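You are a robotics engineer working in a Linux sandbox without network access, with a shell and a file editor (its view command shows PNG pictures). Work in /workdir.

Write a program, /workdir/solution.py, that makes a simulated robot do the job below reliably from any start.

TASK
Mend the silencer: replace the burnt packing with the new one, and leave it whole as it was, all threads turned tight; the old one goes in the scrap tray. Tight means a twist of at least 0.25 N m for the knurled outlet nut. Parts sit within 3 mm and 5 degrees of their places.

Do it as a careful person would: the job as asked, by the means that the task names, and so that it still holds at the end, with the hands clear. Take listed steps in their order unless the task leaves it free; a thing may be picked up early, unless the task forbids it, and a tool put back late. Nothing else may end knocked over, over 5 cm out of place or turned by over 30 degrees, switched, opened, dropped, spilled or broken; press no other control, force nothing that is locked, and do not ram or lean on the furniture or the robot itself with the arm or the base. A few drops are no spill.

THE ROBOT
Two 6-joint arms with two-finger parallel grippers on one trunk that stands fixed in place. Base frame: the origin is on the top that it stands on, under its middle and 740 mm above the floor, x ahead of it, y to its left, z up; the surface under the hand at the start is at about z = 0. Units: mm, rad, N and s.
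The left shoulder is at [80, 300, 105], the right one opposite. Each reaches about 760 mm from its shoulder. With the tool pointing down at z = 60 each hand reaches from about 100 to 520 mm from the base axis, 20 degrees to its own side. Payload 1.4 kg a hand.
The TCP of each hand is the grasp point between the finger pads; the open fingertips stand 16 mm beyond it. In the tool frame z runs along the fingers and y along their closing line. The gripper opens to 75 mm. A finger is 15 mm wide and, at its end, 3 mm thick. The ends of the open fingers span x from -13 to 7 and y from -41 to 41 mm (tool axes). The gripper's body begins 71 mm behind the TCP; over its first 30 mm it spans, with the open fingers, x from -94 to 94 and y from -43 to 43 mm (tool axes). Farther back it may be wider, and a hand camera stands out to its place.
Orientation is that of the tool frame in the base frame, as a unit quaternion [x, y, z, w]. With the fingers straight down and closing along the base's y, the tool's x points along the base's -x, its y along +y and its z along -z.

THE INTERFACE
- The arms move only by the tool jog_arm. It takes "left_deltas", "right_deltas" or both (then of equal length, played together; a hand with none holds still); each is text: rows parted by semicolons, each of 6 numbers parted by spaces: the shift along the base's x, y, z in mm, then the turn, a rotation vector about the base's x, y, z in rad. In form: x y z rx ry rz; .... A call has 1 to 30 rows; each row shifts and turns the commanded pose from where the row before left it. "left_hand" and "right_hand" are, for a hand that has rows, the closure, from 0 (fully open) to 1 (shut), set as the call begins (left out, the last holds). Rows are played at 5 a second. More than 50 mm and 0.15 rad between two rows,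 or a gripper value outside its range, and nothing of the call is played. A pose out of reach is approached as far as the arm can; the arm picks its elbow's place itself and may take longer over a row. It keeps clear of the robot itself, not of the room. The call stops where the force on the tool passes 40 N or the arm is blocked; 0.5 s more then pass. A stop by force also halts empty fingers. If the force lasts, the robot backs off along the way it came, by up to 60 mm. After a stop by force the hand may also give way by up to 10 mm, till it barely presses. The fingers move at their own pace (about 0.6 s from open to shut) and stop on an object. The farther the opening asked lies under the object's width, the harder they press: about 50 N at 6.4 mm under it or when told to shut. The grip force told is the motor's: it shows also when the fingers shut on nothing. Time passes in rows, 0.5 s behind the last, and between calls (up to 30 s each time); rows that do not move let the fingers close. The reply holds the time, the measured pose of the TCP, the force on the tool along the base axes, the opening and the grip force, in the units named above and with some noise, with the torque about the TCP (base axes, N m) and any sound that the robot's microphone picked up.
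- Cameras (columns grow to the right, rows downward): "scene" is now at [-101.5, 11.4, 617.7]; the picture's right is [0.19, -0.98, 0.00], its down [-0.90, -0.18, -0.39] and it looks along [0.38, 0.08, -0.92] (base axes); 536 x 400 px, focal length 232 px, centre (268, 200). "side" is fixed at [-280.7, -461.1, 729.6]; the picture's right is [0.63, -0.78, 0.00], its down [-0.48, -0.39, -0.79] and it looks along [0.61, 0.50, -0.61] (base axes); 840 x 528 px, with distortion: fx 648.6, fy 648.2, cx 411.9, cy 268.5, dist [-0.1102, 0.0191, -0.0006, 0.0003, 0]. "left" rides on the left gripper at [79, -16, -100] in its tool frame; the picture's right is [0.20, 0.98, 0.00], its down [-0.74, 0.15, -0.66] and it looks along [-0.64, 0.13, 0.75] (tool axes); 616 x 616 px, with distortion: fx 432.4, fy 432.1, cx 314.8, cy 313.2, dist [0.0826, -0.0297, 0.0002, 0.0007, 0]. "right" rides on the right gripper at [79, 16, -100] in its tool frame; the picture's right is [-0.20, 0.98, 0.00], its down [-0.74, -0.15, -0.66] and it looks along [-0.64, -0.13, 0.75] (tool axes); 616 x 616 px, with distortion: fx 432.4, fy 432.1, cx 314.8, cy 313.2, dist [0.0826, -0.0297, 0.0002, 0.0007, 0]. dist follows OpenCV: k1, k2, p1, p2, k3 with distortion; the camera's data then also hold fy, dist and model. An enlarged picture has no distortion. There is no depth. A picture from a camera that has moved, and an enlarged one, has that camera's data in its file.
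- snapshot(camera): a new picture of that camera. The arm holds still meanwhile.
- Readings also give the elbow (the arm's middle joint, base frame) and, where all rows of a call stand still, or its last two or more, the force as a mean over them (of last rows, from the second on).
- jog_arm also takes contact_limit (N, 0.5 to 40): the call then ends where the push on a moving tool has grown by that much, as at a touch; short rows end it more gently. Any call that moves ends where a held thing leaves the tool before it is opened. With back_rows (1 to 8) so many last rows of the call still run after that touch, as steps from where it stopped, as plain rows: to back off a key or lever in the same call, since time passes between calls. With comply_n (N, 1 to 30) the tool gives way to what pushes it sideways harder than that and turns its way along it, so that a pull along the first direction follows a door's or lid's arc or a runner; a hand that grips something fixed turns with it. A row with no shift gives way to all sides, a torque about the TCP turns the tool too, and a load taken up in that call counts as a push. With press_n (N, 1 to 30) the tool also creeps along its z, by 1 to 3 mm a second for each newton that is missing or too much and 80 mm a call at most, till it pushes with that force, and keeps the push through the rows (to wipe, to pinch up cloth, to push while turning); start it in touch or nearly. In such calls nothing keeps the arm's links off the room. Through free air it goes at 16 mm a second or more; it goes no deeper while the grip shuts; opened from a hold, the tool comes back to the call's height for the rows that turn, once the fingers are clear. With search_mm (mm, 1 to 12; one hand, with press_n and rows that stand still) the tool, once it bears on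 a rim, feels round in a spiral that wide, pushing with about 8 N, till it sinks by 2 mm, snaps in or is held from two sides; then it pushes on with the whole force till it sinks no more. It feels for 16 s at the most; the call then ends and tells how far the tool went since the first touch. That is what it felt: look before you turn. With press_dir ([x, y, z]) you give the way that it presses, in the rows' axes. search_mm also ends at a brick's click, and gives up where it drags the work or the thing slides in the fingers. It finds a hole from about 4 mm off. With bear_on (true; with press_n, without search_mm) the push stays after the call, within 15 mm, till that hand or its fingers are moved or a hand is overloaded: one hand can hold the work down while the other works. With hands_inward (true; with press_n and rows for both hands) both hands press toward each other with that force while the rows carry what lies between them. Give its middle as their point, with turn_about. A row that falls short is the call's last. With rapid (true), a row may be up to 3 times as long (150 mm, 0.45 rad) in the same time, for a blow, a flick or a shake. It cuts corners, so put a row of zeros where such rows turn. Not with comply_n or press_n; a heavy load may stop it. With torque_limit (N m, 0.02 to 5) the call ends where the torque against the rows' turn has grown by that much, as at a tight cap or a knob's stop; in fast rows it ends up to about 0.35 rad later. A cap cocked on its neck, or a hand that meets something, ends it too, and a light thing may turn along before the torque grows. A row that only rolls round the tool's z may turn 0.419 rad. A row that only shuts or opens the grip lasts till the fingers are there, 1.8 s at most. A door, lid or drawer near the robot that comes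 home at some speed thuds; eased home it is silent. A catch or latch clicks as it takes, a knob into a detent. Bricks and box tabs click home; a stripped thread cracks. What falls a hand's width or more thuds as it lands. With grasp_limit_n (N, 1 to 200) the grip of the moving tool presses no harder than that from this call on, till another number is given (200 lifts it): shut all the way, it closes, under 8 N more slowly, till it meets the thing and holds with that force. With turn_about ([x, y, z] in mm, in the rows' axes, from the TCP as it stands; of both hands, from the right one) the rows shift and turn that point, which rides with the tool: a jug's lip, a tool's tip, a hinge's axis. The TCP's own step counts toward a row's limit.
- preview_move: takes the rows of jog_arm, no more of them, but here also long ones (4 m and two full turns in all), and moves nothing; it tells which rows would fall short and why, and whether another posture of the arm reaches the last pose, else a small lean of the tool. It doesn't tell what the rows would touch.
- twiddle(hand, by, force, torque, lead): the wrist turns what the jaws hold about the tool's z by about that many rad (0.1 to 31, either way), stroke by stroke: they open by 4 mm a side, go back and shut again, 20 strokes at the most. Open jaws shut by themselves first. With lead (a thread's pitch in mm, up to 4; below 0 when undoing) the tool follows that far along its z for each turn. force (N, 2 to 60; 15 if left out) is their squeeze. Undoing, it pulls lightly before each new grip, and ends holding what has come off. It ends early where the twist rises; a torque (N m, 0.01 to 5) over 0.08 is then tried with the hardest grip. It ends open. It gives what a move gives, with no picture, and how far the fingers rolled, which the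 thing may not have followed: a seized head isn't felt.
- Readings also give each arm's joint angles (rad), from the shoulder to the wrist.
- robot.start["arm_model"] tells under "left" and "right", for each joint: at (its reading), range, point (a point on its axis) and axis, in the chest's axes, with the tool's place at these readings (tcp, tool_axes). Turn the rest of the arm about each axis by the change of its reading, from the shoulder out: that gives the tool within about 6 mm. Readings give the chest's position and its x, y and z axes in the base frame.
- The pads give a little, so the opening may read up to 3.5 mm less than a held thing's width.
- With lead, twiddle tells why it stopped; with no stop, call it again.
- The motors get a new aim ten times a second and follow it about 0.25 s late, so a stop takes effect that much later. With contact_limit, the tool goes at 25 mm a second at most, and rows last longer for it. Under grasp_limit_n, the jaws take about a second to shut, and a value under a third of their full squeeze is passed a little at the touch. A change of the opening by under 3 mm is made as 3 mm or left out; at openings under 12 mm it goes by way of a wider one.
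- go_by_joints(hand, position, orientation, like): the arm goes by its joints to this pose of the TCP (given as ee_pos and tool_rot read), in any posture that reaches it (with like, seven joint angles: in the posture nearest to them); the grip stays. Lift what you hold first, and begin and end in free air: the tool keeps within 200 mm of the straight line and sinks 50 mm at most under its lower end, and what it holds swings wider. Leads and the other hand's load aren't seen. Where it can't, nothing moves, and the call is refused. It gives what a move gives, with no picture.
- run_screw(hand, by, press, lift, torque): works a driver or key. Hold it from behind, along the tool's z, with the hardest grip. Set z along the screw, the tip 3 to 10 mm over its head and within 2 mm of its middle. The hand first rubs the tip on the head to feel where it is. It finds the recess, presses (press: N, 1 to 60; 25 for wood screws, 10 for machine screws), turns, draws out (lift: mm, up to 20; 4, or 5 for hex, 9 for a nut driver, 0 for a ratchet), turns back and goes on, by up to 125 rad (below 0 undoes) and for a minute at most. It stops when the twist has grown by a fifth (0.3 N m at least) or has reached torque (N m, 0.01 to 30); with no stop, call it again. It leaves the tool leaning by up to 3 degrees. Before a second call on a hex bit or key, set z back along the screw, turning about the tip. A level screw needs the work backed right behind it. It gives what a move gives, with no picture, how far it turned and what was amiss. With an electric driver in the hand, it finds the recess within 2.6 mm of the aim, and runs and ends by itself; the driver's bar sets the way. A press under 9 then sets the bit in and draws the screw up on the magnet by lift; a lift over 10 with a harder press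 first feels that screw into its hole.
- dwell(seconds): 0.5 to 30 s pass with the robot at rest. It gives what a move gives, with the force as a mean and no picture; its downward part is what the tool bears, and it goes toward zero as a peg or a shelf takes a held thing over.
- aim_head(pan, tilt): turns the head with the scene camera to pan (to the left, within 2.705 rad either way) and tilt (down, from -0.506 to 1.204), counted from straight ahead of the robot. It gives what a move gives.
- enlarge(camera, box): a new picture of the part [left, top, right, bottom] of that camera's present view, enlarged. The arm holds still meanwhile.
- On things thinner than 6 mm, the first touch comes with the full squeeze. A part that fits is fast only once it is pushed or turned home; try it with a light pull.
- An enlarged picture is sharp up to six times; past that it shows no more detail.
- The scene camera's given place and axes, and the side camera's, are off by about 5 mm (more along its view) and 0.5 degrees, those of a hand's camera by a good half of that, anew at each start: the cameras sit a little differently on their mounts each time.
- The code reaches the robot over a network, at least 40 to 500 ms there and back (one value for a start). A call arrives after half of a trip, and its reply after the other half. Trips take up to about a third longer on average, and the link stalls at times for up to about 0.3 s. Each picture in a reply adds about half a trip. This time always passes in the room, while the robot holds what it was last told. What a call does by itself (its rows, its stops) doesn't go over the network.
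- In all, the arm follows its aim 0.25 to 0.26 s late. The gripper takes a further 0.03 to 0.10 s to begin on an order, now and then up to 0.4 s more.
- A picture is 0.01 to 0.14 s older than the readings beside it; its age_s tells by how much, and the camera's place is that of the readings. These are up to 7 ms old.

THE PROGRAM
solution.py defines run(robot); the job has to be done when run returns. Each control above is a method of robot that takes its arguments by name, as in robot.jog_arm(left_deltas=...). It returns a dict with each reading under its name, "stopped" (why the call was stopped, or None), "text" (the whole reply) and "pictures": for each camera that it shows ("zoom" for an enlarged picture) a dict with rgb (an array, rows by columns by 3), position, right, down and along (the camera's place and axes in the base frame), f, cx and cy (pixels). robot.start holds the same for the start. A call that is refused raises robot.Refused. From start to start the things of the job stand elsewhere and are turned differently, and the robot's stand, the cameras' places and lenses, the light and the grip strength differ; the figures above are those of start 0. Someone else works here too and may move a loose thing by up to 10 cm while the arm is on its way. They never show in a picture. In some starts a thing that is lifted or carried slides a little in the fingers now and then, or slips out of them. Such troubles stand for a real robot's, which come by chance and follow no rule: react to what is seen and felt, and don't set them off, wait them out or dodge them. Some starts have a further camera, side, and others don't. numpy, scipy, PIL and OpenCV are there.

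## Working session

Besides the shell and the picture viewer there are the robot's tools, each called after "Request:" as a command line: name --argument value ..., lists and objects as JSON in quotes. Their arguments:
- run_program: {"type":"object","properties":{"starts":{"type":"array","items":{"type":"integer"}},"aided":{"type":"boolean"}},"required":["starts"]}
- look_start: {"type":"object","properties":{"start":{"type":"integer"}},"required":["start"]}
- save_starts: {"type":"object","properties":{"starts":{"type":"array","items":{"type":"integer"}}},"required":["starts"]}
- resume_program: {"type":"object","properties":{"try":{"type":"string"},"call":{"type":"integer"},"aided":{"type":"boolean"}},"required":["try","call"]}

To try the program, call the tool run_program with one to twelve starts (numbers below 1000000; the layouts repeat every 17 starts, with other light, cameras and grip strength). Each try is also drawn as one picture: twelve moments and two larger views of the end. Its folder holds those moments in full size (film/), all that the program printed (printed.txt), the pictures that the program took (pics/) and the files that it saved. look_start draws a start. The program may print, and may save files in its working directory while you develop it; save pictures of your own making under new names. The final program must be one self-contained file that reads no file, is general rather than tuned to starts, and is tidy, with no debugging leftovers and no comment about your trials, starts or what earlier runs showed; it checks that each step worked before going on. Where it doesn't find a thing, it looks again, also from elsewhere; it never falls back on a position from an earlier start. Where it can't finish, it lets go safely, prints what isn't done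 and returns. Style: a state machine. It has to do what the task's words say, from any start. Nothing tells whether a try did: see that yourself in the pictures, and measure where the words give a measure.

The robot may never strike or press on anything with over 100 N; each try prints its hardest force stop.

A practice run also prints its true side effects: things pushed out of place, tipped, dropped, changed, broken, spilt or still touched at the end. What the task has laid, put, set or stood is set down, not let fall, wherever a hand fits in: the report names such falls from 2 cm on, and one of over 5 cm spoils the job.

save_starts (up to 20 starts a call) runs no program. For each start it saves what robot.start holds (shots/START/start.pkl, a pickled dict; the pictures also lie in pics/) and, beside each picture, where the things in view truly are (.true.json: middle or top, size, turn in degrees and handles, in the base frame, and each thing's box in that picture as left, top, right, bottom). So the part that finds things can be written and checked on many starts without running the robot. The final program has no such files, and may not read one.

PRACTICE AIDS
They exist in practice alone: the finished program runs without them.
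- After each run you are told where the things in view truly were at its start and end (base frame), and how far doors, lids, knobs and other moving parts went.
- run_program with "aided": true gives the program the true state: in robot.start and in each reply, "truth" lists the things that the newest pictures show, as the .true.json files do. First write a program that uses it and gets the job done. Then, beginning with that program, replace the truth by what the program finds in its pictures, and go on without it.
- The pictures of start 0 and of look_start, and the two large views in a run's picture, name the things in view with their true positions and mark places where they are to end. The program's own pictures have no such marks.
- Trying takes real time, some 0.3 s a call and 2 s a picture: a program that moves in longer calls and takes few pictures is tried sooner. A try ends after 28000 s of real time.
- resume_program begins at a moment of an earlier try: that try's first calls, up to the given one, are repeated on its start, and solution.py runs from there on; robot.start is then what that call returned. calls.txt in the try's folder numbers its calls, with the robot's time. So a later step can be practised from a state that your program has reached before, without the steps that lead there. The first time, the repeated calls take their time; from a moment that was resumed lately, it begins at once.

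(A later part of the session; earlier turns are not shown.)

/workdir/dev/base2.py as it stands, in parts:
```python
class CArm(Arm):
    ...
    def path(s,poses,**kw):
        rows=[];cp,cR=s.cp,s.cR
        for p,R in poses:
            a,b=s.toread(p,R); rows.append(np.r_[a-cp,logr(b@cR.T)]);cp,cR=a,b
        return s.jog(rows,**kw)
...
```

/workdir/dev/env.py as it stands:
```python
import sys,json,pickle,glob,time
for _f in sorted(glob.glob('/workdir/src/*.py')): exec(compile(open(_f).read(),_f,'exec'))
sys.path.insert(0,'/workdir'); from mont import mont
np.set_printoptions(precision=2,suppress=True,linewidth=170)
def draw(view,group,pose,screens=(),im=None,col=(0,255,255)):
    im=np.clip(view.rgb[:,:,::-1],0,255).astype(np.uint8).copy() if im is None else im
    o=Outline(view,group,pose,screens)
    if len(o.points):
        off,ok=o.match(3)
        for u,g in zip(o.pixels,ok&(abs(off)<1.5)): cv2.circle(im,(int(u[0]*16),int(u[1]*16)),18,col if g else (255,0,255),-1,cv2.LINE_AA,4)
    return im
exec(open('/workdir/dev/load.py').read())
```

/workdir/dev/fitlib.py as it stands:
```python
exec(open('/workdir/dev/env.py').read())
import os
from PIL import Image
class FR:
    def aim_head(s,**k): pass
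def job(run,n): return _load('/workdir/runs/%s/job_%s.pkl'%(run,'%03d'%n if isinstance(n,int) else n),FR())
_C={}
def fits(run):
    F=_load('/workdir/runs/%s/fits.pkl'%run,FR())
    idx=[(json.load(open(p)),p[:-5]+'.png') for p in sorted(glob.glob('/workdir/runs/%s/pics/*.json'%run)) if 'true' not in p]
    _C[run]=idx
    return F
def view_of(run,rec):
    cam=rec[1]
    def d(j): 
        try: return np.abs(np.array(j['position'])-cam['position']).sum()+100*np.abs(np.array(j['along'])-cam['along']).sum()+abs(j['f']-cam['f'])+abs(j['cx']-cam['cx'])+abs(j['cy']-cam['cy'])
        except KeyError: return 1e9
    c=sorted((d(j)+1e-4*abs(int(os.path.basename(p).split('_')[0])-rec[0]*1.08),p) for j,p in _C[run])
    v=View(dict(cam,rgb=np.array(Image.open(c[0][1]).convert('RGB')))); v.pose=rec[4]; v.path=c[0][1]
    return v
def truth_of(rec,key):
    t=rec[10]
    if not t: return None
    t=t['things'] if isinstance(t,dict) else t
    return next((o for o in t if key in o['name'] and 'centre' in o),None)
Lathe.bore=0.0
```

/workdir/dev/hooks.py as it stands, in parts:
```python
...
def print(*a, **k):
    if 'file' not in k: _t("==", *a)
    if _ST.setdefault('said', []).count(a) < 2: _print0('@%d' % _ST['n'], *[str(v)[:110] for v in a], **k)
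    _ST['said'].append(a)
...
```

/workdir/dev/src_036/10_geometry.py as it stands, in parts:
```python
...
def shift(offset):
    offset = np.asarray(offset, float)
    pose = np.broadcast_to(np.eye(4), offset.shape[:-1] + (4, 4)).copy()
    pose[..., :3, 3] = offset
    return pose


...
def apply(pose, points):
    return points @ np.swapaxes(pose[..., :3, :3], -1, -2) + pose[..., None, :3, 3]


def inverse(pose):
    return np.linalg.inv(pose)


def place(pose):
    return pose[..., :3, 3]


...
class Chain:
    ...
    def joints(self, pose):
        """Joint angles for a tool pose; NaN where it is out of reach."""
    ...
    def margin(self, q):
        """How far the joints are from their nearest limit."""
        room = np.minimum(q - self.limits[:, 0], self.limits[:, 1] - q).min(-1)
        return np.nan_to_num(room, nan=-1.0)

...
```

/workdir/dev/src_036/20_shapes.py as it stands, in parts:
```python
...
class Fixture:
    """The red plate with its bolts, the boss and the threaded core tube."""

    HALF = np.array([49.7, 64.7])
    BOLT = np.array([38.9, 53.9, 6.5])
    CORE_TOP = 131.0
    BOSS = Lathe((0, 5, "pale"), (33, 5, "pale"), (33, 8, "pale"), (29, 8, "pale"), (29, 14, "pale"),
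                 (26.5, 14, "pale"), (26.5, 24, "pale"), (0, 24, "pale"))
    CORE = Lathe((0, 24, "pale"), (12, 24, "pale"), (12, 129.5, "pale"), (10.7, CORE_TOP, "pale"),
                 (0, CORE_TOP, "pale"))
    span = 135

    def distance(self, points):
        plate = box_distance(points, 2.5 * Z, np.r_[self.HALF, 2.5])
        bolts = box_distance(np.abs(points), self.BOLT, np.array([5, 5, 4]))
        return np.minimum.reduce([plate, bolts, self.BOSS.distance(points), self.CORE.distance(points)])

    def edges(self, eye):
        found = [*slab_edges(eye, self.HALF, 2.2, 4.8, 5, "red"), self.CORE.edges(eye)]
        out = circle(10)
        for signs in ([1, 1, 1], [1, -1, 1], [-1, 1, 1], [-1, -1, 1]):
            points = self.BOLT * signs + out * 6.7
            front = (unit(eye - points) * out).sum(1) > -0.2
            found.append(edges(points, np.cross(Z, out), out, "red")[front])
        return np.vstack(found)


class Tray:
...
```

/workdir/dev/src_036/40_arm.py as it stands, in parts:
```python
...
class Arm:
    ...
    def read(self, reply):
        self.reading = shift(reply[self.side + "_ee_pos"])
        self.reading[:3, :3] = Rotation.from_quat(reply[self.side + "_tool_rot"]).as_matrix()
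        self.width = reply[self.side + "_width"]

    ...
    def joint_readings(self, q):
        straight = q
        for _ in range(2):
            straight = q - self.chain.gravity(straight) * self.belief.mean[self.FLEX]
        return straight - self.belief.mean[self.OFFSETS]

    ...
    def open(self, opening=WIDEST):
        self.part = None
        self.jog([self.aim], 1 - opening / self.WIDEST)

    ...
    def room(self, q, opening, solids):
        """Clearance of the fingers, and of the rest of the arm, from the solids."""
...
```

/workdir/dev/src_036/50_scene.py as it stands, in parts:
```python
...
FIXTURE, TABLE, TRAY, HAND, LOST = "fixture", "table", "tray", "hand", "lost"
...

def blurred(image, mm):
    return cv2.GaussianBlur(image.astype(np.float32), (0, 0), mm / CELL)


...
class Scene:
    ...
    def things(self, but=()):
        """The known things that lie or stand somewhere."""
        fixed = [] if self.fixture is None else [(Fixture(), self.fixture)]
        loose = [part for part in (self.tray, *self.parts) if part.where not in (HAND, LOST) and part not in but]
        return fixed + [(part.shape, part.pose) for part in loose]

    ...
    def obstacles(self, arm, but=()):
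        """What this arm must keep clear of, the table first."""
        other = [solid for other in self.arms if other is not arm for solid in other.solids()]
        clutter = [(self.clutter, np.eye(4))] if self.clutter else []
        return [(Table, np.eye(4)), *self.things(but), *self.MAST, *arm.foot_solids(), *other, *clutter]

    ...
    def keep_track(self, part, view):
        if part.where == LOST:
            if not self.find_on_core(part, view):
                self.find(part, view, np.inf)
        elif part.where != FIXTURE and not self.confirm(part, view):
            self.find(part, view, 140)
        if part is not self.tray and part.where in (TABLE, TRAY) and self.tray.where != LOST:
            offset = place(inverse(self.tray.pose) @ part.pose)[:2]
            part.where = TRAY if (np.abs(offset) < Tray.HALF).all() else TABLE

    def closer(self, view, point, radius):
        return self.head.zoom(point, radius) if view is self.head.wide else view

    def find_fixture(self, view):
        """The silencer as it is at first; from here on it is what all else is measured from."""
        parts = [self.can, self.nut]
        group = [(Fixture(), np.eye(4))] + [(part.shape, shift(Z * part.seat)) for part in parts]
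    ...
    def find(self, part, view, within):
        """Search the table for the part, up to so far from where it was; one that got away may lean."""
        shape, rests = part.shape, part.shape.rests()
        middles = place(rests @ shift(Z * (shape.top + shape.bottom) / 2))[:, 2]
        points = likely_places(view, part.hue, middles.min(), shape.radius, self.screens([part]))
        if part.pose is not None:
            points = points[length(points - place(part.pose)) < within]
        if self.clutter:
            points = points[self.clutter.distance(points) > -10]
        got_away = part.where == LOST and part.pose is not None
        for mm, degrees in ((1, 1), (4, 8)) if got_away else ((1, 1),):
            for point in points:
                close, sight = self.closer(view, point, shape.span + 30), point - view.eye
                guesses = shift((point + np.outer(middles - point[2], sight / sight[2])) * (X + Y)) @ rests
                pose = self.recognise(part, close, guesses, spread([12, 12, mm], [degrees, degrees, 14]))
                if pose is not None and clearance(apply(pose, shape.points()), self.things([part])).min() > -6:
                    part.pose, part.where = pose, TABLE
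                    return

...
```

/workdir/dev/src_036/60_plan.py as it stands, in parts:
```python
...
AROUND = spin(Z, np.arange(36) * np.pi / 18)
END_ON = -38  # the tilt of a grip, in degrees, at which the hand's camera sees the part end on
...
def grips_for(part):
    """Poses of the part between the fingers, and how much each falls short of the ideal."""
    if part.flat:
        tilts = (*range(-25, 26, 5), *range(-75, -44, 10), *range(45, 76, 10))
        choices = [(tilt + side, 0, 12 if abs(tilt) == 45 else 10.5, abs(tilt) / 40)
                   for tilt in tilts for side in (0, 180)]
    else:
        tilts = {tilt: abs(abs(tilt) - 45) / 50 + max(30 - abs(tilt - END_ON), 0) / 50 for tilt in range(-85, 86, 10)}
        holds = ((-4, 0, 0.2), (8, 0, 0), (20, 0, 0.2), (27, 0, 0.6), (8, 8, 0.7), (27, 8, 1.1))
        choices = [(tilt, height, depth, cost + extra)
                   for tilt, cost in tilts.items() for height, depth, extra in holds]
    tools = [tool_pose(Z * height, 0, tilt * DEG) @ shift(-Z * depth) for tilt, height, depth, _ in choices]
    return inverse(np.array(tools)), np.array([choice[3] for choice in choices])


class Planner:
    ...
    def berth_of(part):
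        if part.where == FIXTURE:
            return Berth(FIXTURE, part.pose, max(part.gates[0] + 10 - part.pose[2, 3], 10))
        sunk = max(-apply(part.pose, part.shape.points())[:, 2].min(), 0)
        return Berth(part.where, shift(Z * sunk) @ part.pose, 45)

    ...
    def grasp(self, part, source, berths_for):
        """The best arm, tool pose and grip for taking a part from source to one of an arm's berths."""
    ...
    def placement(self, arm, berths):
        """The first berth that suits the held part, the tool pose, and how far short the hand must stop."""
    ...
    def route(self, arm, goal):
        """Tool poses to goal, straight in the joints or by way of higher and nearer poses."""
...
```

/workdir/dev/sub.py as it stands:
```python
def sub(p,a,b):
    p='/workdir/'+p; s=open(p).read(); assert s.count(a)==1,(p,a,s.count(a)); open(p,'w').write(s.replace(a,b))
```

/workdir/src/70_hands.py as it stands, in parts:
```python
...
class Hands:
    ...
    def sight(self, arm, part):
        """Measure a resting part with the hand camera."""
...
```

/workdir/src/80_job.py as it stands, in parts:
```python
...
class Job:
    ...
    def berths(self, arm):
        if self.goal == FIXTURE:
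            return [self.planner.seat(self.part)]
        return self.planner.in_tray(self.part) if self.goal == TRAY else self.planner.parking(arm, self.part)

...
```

```bash
cd /workdir && cat > /tmp/e.py <<'EOF'
import sys; sys.path.insert(0,'dev')
from sub import sub
sub('src/20_shapes.py','''    BOLT = np.array([38.9, 53.9, 6.5])
''','''    FLOOR = 6.5
    BOLT = np.array([38.9, 53.9, FLOOR])
''')
sub('src/50_scene.py','''        if part is not self.tray and part.where in (TABLE, TRAY) and self.tray.where != LOST:
            offset = place(inverse(self.tray.pose) @ part.pose)[:2]
            part.where = TRAY if (np.abs(offset) < Tray.HALF).all() else TABLE
''','''        if part is not self.tray and part.where in (TABLE, TRAY) and self.tray.where != LOST:
            part.where = TRAY if lies_over(place(part.pose), Tray, self.tray.pose) else TABLE

    def ground(self, part, point):
        """The height of what a part would rest on here: the fixture's plate, the tray's floor or the table."""
        for shape, pose in self.things([part, *self.parts]):
            if lies_over(point, shape, pose):
                return shape.FLOOR
        return 0.0
''')
sub('src/50_scene.py','''def blurred(image, mm):
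''','''def lies_over(point, slab, pose):
    return (np.abs(apply(inverse(pose), point[None])[0, :2]) < slab.HALF).all()


def blurred(image, mm):
''')
sub('src/50_scene.py','''                guesses = shift((point + np.outer(middles - point[2], sight / sight[2])) * (X + Y)) @ rests
''','''                ground = self.ground(part, point)
                spots = point + np.outer(ground + middles - point[2], sight / sight[2])
                guesses = shift(spots * (X + Y) + Z * ground) @ rests
''')
sub('src/60_plan.py','''        tilts = {tilt: abs(abs(tilt) - 45) / 50 + max(30 - abs(tilt - END_ON), 0) / 50 for tilt in range(-85, 86, 10)}
''','''        tilts = {tilt: (abs(abs(tilt) - 45) + max(30 - abs(tilt - END_ON), 0)) / 50 for tilt in range(-125, 126, 10)}
''')
EOF
python3 /tmp/e.py
cat > /tmp/t.py <<'EOF'
exec(open('/workdir/dev/fitlib.py').read())
for run,name,dz in (('044_start77','nut',[276,-102,14.8]),('044_start80','nut',[296,-109,14.8]),('044_start78','can',None)):
    n=sorted(glob.glob('/workdir/runs/%s/job_*.pkl'%run))[-2][-7:-4]; J=job(run,n); s=J.scene; P=J.planner; P.shunned.clear(); part=J.part=getattr(s,name)
    print(run,'ground',s.ground(part,place(part.pose)))
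    if dz: part.pose=shift(dz)
    for J.goal in (FIXTURE,TABLE):
        t=time.time(); c=P.grasp(part,P.berth_of(part),J.berths)
        print('  ',J.goal,c and (c[0].side,c[1][:3,2],(c[1]@c[2])[:3,2]),'%.1fs'%(time.time()-t))
        if c:
            arm,tool,grip=c; arm.width=part.opening
            try: P.route(arm,tool@shift(-Z*(part.approach+8))); print('   route in ok')
            except Trouble as e: print('   ',e)
            old=arm.reading,part.where; lift=P.berth_of(part).lift
            arm.reading=arm.chain.pose(arm.joint_readings(arm.joints(shift(Z*lift)@tool))); arm.part,arm.grip,part.where=part,grip,HAND; arm.width=2*part.shape.radius
            try:
                b,tl,gap=P.placement(arm,J.berths(arm)); print('   berth',place(b.pose),b.pose[:3,2],gap); P.route(arm,shift(Z*b.lift)@tl); print('   route out ok')
            except Trouble as e: print('   ',e)
            arm.reading,part.where=old; arm.part=None
            break
EOF
python3 /tmp/t.py
```

```text
044_start77 ground 6.5
   fixture ('right', array([ 0.54,  0.45, -0.71]), array([-0., -0.,  1.])) 0.3s
   route in ok
   berth [294.07 -49.35 124.4 ] [-0. -0.  1.] 0
   route out ok
044_start80 ground 6.5
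   fixture ('right', array([ 0.54,  0.45, -0.71]), array([-0., -0.,  1.])) 0.2s
   route in ok
   berth [297.77 -55.49 124.4 ] [-0.  0.  1.] 0
   route out ok
044_start78 ground 0.0
   fixture None 0.3s
   table None 0.3s
```

```bash
cd /workdir && python3 dev/why.py 044_start78:can; cat > /tmp/t2.py <<'EOF'
exec(open('/workdir/dev/fitlib.py').read())
J=job('044_start78',269); s=J.scene; P=J.planner; P.shunned.clear(); part=s.can; b=P.berth_of(part); grips,costs=grips_for(part); arm=s.arms[0]
tools=b.pose@AROUND@inverse(grips)[:,None]; backed=tools@shift(-Z*part.approach)
q=arm.joints(np.array([tools,backed,shift(Z*b.lift)@tools])); print(arm.chain.limits.T)
for k in range(0,len(grips),6):
    a=np.argmin(tools[k,:,2,2])
    if tools[k,a,2,2]<-0.5: print(int(-125+k/6*10),tools[k,a,:3,2],arm.margin(q[:,k,a]),q[0,k,a],np.min(arm.room(np.nan_to_num(q[:2,k,a]),75,s.obstacles(arm,[part])),1))
EOF
python3 /tmp/t2.py
```

```text
044_start78 269 table [419.76 194.79  29.19] axis [ 0.78 -0.63  0.  ] clutter [51.15]
  left able 283 ok 0
    z [ 0.51  0.21 -0.84] fingers 0.9 body 7.4 [('type', [0.9, 30.0]), ('Lathe', [30.0, 7.4])]
    z [ 0.47  0.44 -0.76] fingers -3.2 body 11.0 [('type', [-3.2, 30.0])]
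  right able 649 ok 0
    z [ 0.25  0.44 -0.86] fingers 1.7 body 19.1 [('type', [1.7, 30.0])]
    z [ 0.25  0.44 -0.86] fingers 1.7 body 30.0 [('type', [1.7, 30.0])]
[[-3.02 -1.54 -0.2  -1.3  -1.54 -2.06]
 [ 2.58  2.06  2.81  1.78  1.54  2.06]]
-125 [ 0.45 -0.36 -0.82] [-0.55 -0.43 -0.55] [-0.05  0.05  2.23  0.34  0.34 -2.61] [ 0.63 -6.  ]
-115 [ 0.33 -0.27 -0.91] [-0.54 -0.47 -0.54] [-0.09  0.08  2.08  0.61  0.24 -2.6 ] [ 0.08 -4.65]
-105 [ 0.2  -0.16 -0.97] [-0.56 -0.52 -0.56] [-0.14  0.15  1.9   0.86  0.13 -2.62] [ 0.16 -1.01]
-95 [ 0.07 -0.06 -1.  ] [-0.59 -0.58 -0.59] [-0.18  0.25  1.72  1.1   0.04 -2.65] [  2.76 -11.07]
-85 [-0.07  0.05 -1.  ] [-0.63 -0.64 -0.63] [-0.22  0.37  1.53  1.32 -0.04 -2.69] [  4.69 -22.07]
-75 [-0.2   0.16 -0.97] [-0.67 -0.7  -0.67] [-0.26  0.51  1.31  1.55 -0.1  -2.73] [ -0.65 -35.26]
-65 [-0.33  0.26 -0.91] [-0.72 -0.75 -0.72] [-0.29  0.67  1.08  1.79 -0.16 -2.79] [-14.14 -54.36]
-55 [-0.45  0.36 -0.82] [-0.78 -1.   -0.78] [-0.31  0.86  0.82  2.04 -0.2  -2.84] [-13.88 -61.43]
-45 [-0.55  0.44 -0.71] [-0.83 -1.   -0.86] [-0.33  1.09  0.47  2.34 -0.24 -2.89] [-18.45 -69.37]
-35 [-0.64  0.51 -0.58] [-1. -1. -1.] [-0.35   nan   nan   nan -0.26 -2.95] [30. 30.]
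35 [-0.64  0.51 -0.58] [-1. -1. -1.] [-0.38   nan   nan   nan -0.24  0.17] [30. 30.]
45 [-0.55  0.44 -0.71] [-1. -1. -1.] [-0.37   nan   nan   nan -0.21  0.22] [30. 30.]
55 [-0.45  0.36 -0.82] [-1. -1. -1.] [-0.36   nan   nan   nan -0.18  0.26] [30. 30.]
65 [-0.33  0.26 -0.91] [-0.26 -1.   -0.54] [-0.35  1.1   0.45  2.   -0.13  0.3 ] [-42.85 -71.31]
75 [-0.2   0.16 -0.97] [ 0.03 -1.   -0.15] [-0.33  0.87  0.8   1.71 -0.09  0.33] [-37.   -63.64]
85 [-0.07  0.05 -1.  ] [ 0.28 -0.06  0.11] [-0.31  0.68  1.07  1.47 -0.03  0.36] [-31.37 -52.91]
95 [ 0.07 -0.06 -1.  ] [0.51 0.22 0.34] [-0.29  0.52  1.3   1.24  0.03  0.39] [-22.9  -39.29]
105 [ 0.2  -0.16 -0.97] [0.74 0.46 0.57] [-0.25  0.38  1.51  1.01  0.11  0.41] [-14.74 -31.77]
115 [ 0.33 -0.27 -0.91] [0.97 0.69 0.79] [-0.22  0.25  1.71  0.78  0.19  0.42] [ -3.05 -15.24]
125 [ 0.45 -0.36 -0.82] [0.92 0.91 1.02] [-0.18  0.14  1.9   0.55  0.28  0.42] [  5.81 -25.61]
```

```bash
cd /workdir; ls; ls src dev; wc -l src/*.py; cmp solution.py dev/solution_036.txt && echo same; diff -r src dev/src_036 | head -300
```

```text
build.sh
dev
mont.py
pics
runs
shots
solution.py
src
start0
tr.sh
view
dev:
ab.py
ab2.py
ba.py
base.py
base2.py
cal.py
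cam.py
cams.py
cap.py
cap2.py
cap3.py
cases.txt
cast.py
dir.py
drop.py
e1.py
e2.py
e3.py
e4.py
e5.py
e6.py
env.py
fing.py
fing2.py
fit0.py
fitlib.py
flip.py
hooks.py
imp.py
kin.py
load.py
lost.py
measure.py
one.py
replay.py
s1.py
show.py
solution_025.txt
solution_032.txt
solution_036.txt
src_028
src_032
src_036
stress.py
sub.py
t1.py
twist.py
why.py
x1.py
x2.py
x3.py
x4.py
x5.py

src:
10_geometry.py
20_shapes.py
30_vision.py
40_arm.py
50_scene.py
60_plan.py
70_hands.py
80_job.py
  183 src/10_geometry.py
  268 src/20_shapes.py
  231 src/30_vision.py
  202 src/40_arm.py
  318 src/50_scene.py
  210 src/60_plan.py
  257 src/70_hands.py
  225 src/80_job.py
 1894 total
same
diff -r src/20_shapes.py dev/src_036/20_shapes.py
158,159c158
<     FLOOR = 6.5
<     BOLT = np.array([38.9, 53.9, FLOOR])
---
>     BOLT = np.array([38.9, 53.9, 6.5])
diff -r src/50_scene.py dev/src_036/50_scene.py
45,48d44
< def lies_over(point, slab, pose):
<     return (np.abs(apply(inverse(pose), point[None])[0, :2]) < slab.HALF).all()
< 
< 
223,230c219,220
<             part.where = TRAY if lies_over(place(part.pose), Tray, self.tray.pose) else TABLE
< 
<     def ground(self, part, point):
<         """The height of what a part would rest on here: the fixture's plate, the tray's floor or the table."""
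<         for shape, pose in self.things([part, *self.parts]):
<             if lies_over(point, shape, pose):
<                 return shape.FLOOR
<         return 0.0
---
>             offset = place(inverse(self.tray.pose) @ part.pose)[:2]
>             part.where = TRAY if (np.abs(offset) < Tray.HALF).all() else TABLE
284,286c274
<                 ground = self.ground(part, point)
<                 spots = point + np.outer(ground + middles - point[2], sight / sight[2])
<                 guesses = shift(spots * (X + Y) + Z * ground) @ rests
---
>                 guesses = shift((point + np.outer(middles - point[2], sight / sight[2])) * (X + Y)) @ rests
diff -r src/60_plan.py dev/src_036/60_plan.py
23c23
<         tilts = {tilt: (abs(abs(tilt) - 45) + max(30 - abs(tilt - END_ON), 0)) / 50 for tilt in range(-125, 126, 10)}
---
>         tilts = {tilt: abs(abs(tilt) - 45) / 50 + max(30 - abs(tilt - END_ON), 0) / 50 for tilt in range(-85, 86, 10)}
diff -r src/70_hands.py dev/src_036/70_hands.py
190d189
<         """Lower the part until it is seen to be down or, away from the fixture, sinks no further."""
193d191
<         height = np.inf
196,198c194
<             before, height = height, self.height_over(arm, berth) - gap
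<             bears = berth.where != FIXTURE and before - 1 < height < 14
<             if bears or height < {FIXTURE: 3.5, TABLE: 6, TRAY: 9}[berth.where]:
---
>             if self.height_over(arm, berth) < gap + {FIXTURE: 3.5, TABLE: 6, TRAY: 9}[berth.where]:
221,224c217
<         """Swing the open hand back, grip the nut and turn it along the sweep, following the thread.
< 
<         Undoing, each stroke begins at the seat's level, so that the nut comes off deep between the fingers.
<         """
---
>         """Swing the open hand back, grip the nut and turn it along the sweep, following the thread."""
226,227c219
<         height = nut.pose[2, 3] - nut.seat
<         level = shift(Z * (height if sense < 0 else max(height - self.scene.THREAD, 0))) @ sweep
---
>         level = shift(Z * (nut.pose[2, 3] - nut.seat)) @ sweep
diff -r src/80_job.py dev/src_036/80_job.py
6c6
<     MOST_STATES, MOST_SETBACKS, MOST_ALIKE = 200, 20, 6
---
>     MOST_STATES, MOST_SETBACKS = 200, 20
16c16
<         self.setbacks = []
---
>         self.setbacks = 0
27c27
<             if state is None or self.hopeless():
---
>             if state is None or self.setbacks > self.MOST_SETBACKS:
106,107d105
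<         if part.flat and part.where == TABLE:
<             tool = shift(-1.5 * Z) @ tool  # fingertips right down, for all the hold there is
167,171c165
<         self.setbacks.append(str(reason))
< 
<     def hopeless(self):
<         alike = max(map(self.setbacks.count, self.setbacks), default=0)
<         return len(self.setbacks) > self.MOST_SETBACKS or alike > self.MOST_ALIKE
---
>         self.setbacks += 1
```

```bash
cd /workdir; cat src/60_plan.py
```

```text
# ------------------------------------------------------------------ planning

AROUND = spin(Z, np.arange(36) * np.pi / 18)
END_ON = -38  # the tilt of a grip, in degrees, at which the hand's camera sees the part end on


@dataclass
class Berth:
    """A place where a part rests, and the height from which it comes straight down to it."""

    where: str
    pose: np.ndarray
    lift: float


def grips_for(part):
    """Poses of the part between the fingers, and how much each falls short of the ideal."""
    if part.flat:
        tilts = (*range(-25, 26, 5), *range(-75, -44, 10), *range(45, 76, 10))
        choices = [(tilt + side, 0, 12 if abs(tilt) == 45 else 10.5, abs(tilt) / 40)
                   for tilt in tilts for side in (0, 180)]
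    else:
        tilts = {tilt: (abs(abs(tilt) - 45) + max(30 - abs(tilt - END_ON), 0)) / 50 for tilt in range(-125, 126, 10)}
        holds = ((-4, 0, 0.2), (8, 0, 0), (20, 0, 0.2), (27, 0, 0.6), (8, 8, 0.7), (27, 8, 1.1))
        choices = [(tilt, height, depth, cost + extra)
                   for tilt, cost in tilts.items() for height, depth, extra in holds]
    tools = [tool_pose(Z * height, 0, tilt * DEG) @ shift(-Z * depth) for tilt, height, depth, _ in choices]
    return inverse(np.array(tools)), np.array([choice[3] for choice in choices])


class Planner:
    """Chooses grips, stances and ways that the joints allow and that touch nothing."""

    # Changes of shoulder, elbow and wrist that raise the hand where a straight rise is out of reach.
    FOLDS = np.array([[0, lean, elbow, wrist, 0, 0] for lean, elbow, wrist in (
        (-0.1, 0, 0), (-0.2, 0, 0), (0, -0.15, 0), (0, -0.3, 0), (-0.2, -0.2, 0), (-0.4, 0.2, 0), (-0.2, 0, -0.3))])

    def __init__(self, scene):
        self.scene = scene
        self.shunned = []  # tool poses that have led to trouble, and how many mm and degrees to keep from each

    def impasse(self, reason):
        """No way is left, so the next try may use the shunned ones again."""
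        self.shunned.clear()
        return Trouble(reason)

    def seat(self, part):
        return Berth(FIXTURE, self.scene.seat(part), part.gates[0] + 10 - part.seat)

    @staticmethod
    def berth_of(part):
        if part.where == FIXTURE:
            return Berth(FIXTURE, part.pose, max(part.gates[0] + 10 - part.pose[2, 3], 10))
        sunk = max(-apply(part.pose, part.shape.points())[:, 2].min(), 0)
        return Berth(part.where, shift(Z * sunk) @ part.pose, 45)

    def in_tray(self, part):
        for offset in (0 * X, -20 * X, 25 * Y, -25 * Y):
            yield Berth(TRAY, self.scene.tray.pose @ shift(offset + Z * Tray.FLOOR) @ part.shape.standing(), 55)

    def parking(self, arm, part):
        """Bare spots within easy reach and well away from all else: upright, or else best crosswise to the arm."""
        scene = self.scene
        cost = length(GRID - place(scene.fixture)) / 400 + np.abs(length(GRID - arm.chain.foot) - 290) / 120
        for _, pose in scene.things([part]):
            cost += np.maximum(200 - length((GRID - place(pose))[..., :2]), 0) / 50
        cost += np.maximum(110 - clearance(GRID + 30 * Z, scene.obstacles(arm, [part])[1:], 110), 0) / 20
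        cost[(blurred(scene.clutter.bare, 20) < 0.9) | (GRID[..., 0] < 120)] = np.inf
        spots = []
        for _ in range(3):
            spot = GRID[np.unravel_index(cost.argmin(), cost.shape)]
            cost[length(GRID - spot) < 70] = np.inf
            out = spot - arm.chain.foot
            spots.append(shift(spot) @ spin(Z, np.arctan2(out[1], out[0])))
        headings = np.array([90, -90, 45, -45, 135, -135, 0, 180]) * DEG
        for rest in (part.shape.standing(), *part.shape.lying(headings)):
            yield from (Berth(TABLE, spot @ rest, 35) for spot in spots)

    def stances(self, arm, part, berth, grips):
        """Tool poses all round the berth for each grip, and their merit; -inf where they won't do."""
        tools = berth.pose @ AROUND @ inverse(grips)[:, None]
        backed = tools @ shift(-Z * part.approach)
        q = arm.joints(np.array([tools, backed, shift(Z * berth.lift) @ tools]))
        margin = arm.margin(q).min(0)
        able = (margin > 0.07) & (np.abs(q[..., 4]).max(0) < 1.25)
        for pose, mm, degrees in self.shunned:
            apart = difference(tools[able], pose)
            able[able] = (length(apart[:, :3]) > mm) | (length(apart[:, 3:]) > degrees * DEG)
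        merit = np.full(able.shape, -np.inf)
        if able.any():
            q = q[:2, able]
            fingers, body = np.min(arm.room(q, part.opening, self.scene.obstacles(arm, [part])), 1)
            body = np.minimum(body, arm.room(q[0], part.opening, [(part.shape, berth.pose)])[1] + 3)
            least = 0.5 if part.flat else 3
            to_foot = np.min([length(place(tools[able]) - other.chain.foot) for other in self.scene.arms], 0)
            ease = (3 * np.minimum(margin[able], 0.3) - 0.4 * np.abs(q[0, :, 4]) - 0.15 * np.abs(q[0, :, 5])
                    + np.minimum(body, 25) / 40 + np.minimum(fingers, 10) / 20
                    - max(length(place(berth.pose) - arm.chain.foot) - 380, 0) / 250
                    - np.maximum(150 - to_foot, 0) / 15)
            merit[able] = np.where((fingers > least) & (body > 8), ease, -np.inf)
        return tools, merit

    def grasp(self, part, source, berths_for):
        """The best arm, tool pose and grip for taking a part from source to one of an arm's berths."""
        grips, costs = grips_for(part)
        ends = [source.pose]
        if source.pose[2, 2] < 0.9 and part.shape.reversible:
            ends.append(source.pose @ spin(X, np.pi))
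        best, choice = -np.inf, None
        for arm in self.scene.arms:
            starts = [self.stances(arm, part, Berth(source.where, end, source.lift), grips) for end in ends]
            tools, taking = (np.concatenate(column, 1) for column in zip(*starts))
            usable = np.isfinite(taking).any(1)
            for berth in berths_for(arm) if usable.any() else ():
                merit = taking.max(1) - costs
                merit[usable] += self.stances(arm, part, berth, grips[usable])[1].max(1)
                k = merit.argmax()
                if merit[k] > best:
                    best, choice = merit[k], (arm, tools[k, taking[k].argmax()], grips[k])
                if np.isfinite(merit[k]):
                    break
        return choice

    def placement(self, arm, berths):
        """The first berth that suits the held part, the tool pose, and how far short the hand must stop."""
        for berth in berths:
            for gap in (0, 4, 8, 14):
                raised = Berth(berth.where, shift(Z * gap) @ berth.pose, berth.lift - gap)
                tools, merit = self.stances(arm, arm.part, raised, arm.grip[None])
                if np.isfinite(merit).any():
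                    return berth, shift(-Z * gap) @ tools[0, merit.argmax()], gap
        raise self.impasse(f"the {arm.part.name} cannot be put down the way it is held")

    def stroke(self, part):
        """The arm and the longest sweep of tool poses, anticlockwise, for turning the nut."""
        grips, costs = grips_for(part)
        grips, costs = grips[costs < 1], costs[costs < 1]
        best, choice = 3, None
        for arm in self.scene.arms:
            tools, merit = self.stances(arm, part, self.seat(part), grips)
            for k, able in enumerate(np.isfinite(merit)):
                for first in np.flatnonzero(able & ~np.roll(able, 1)):
                    count = np.roll(able, -first).argmin()
                    if count - 8 * costs[k] > best:
                        best, choice = count - 8 * costs[k], (arm, np.roll(tools[k], -first, 0)[:count])
        if choice is None:
            raise self.impasse("no hand has room to turn the nut")
        return choice

    def vantages(self, arm):
        """Different tool poses, high over the table, from which the hand's camera sees the fixture."""
        aims = apply(arm.nominal_mount, np.outer([230, 280, 330], [0, -0.2, 1]))
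        tools = shift(place(self.scene.fixture) + 60 * Z) @ AROUND @ tool_pose(0 * Z, 0, np.arange(8) * 0.1)[:, None]
        q = arm.joints(tools.reshape(-1, 1, 4, 4) @ shift(-aims)).reshape(-1, 6)
        q = q[arm.margin(q) > 0.15]
        q = q[(arm.frames(q)[-1][:, 2, 3] > 175) & (self.gaps(arm, q) > 29)]
        while len(q):
            nearest = q[length(q - arm.joints(arm.pose)).argmin()]
            q = q[length(q - nearest) > 0.6]
            yield arm.frames(nearest)[-1]

    def gaps(self, arm, q):
        """Clearance of the arm and its load at each of these joint angles."""
        solids = self.scene.obstacles(arm)
        gaps = np.minimum(*arm.room(q, arm.width, solids))
        if arm.part:
            load = arm.frames(q)[-1] @ arm.grip
            gaps = np.minimum(gaps, clearance(apply(load, arm.part.shape.points()), solids, 30).min(-1))
            if arm.part.shape is CAPPED_CAN:
                gaps[load[:, 2, 2] < min(0.94, load[0, 2, 2] - 0.02)] = -np.inf
        return gaps

    def route(self, arm, goal):
        """Tool poses to goal, straight in the joints or by way of higher and nearer poses."""
        ends = [arm.pose, goal]
        first, last = arm.joints(np.array(ends))
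        if not np.isfinite(last).all():
            raise Trouble(f"the {arm.side} arm cannot reach that far")
        end_gaps = 0.8 * self.gaps(arm, np.array([first, last])) - 1
        detours = []
        for end in ends:
            out = unit((place(end) - arm.chain.foot) * (X + Y))
            offsets = [Z * up + out * radial for up in (30, 60, 100, 150, 200) for radial in (0, -60, -130, 70)]
            q = arm.joints(np.array([*shift(offsets) @ end, *(end @ shift(-Z * back) for back in (40, 90))]))
            q = np.vstack([q, arm.joints(end) + self.FOLDS])
            detours.append([arm.joints(end), *q[arm.margin(q) > 0.07]])
        known = {}

        def leg(start, end):
            return np.linspace(start, end, int(np.abs(end - start).max() / 0.035) + 2)

        def narrowest(start, end):
            """The least gap on a leg, leaving out what the closeness to either end excuses."""
            key = (*start, *end)
            if key not in known:
                q = leg(start, end)
                gaps = self.gaps(arm, q)
                excused = gaps > (end_gaps + 50 * np.abs(q[:, None] - [first, last]).max(-1)).min(1)
                known[key] = gaps[~excused].min(initial=np.inf)
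            return known[key]

        ways = [np.array([first, a, b, last]) for a in detours[0] for b in detours[1]]
        ways.sort(key=lambda way: length(np.diff(way, axis=0)).sum())
        for least in (18, 8):
            for way in ways:
                if all(narrowest(*way[[k, k + 1]]) > least for k in (0, 2, 1)):
                    return arm.frames(np.vstack([leg(*pair) for pair in zip(way, way[1:])]))[-1]
        raise Trouble(f"no clear way for the {arm.side} arm")
```

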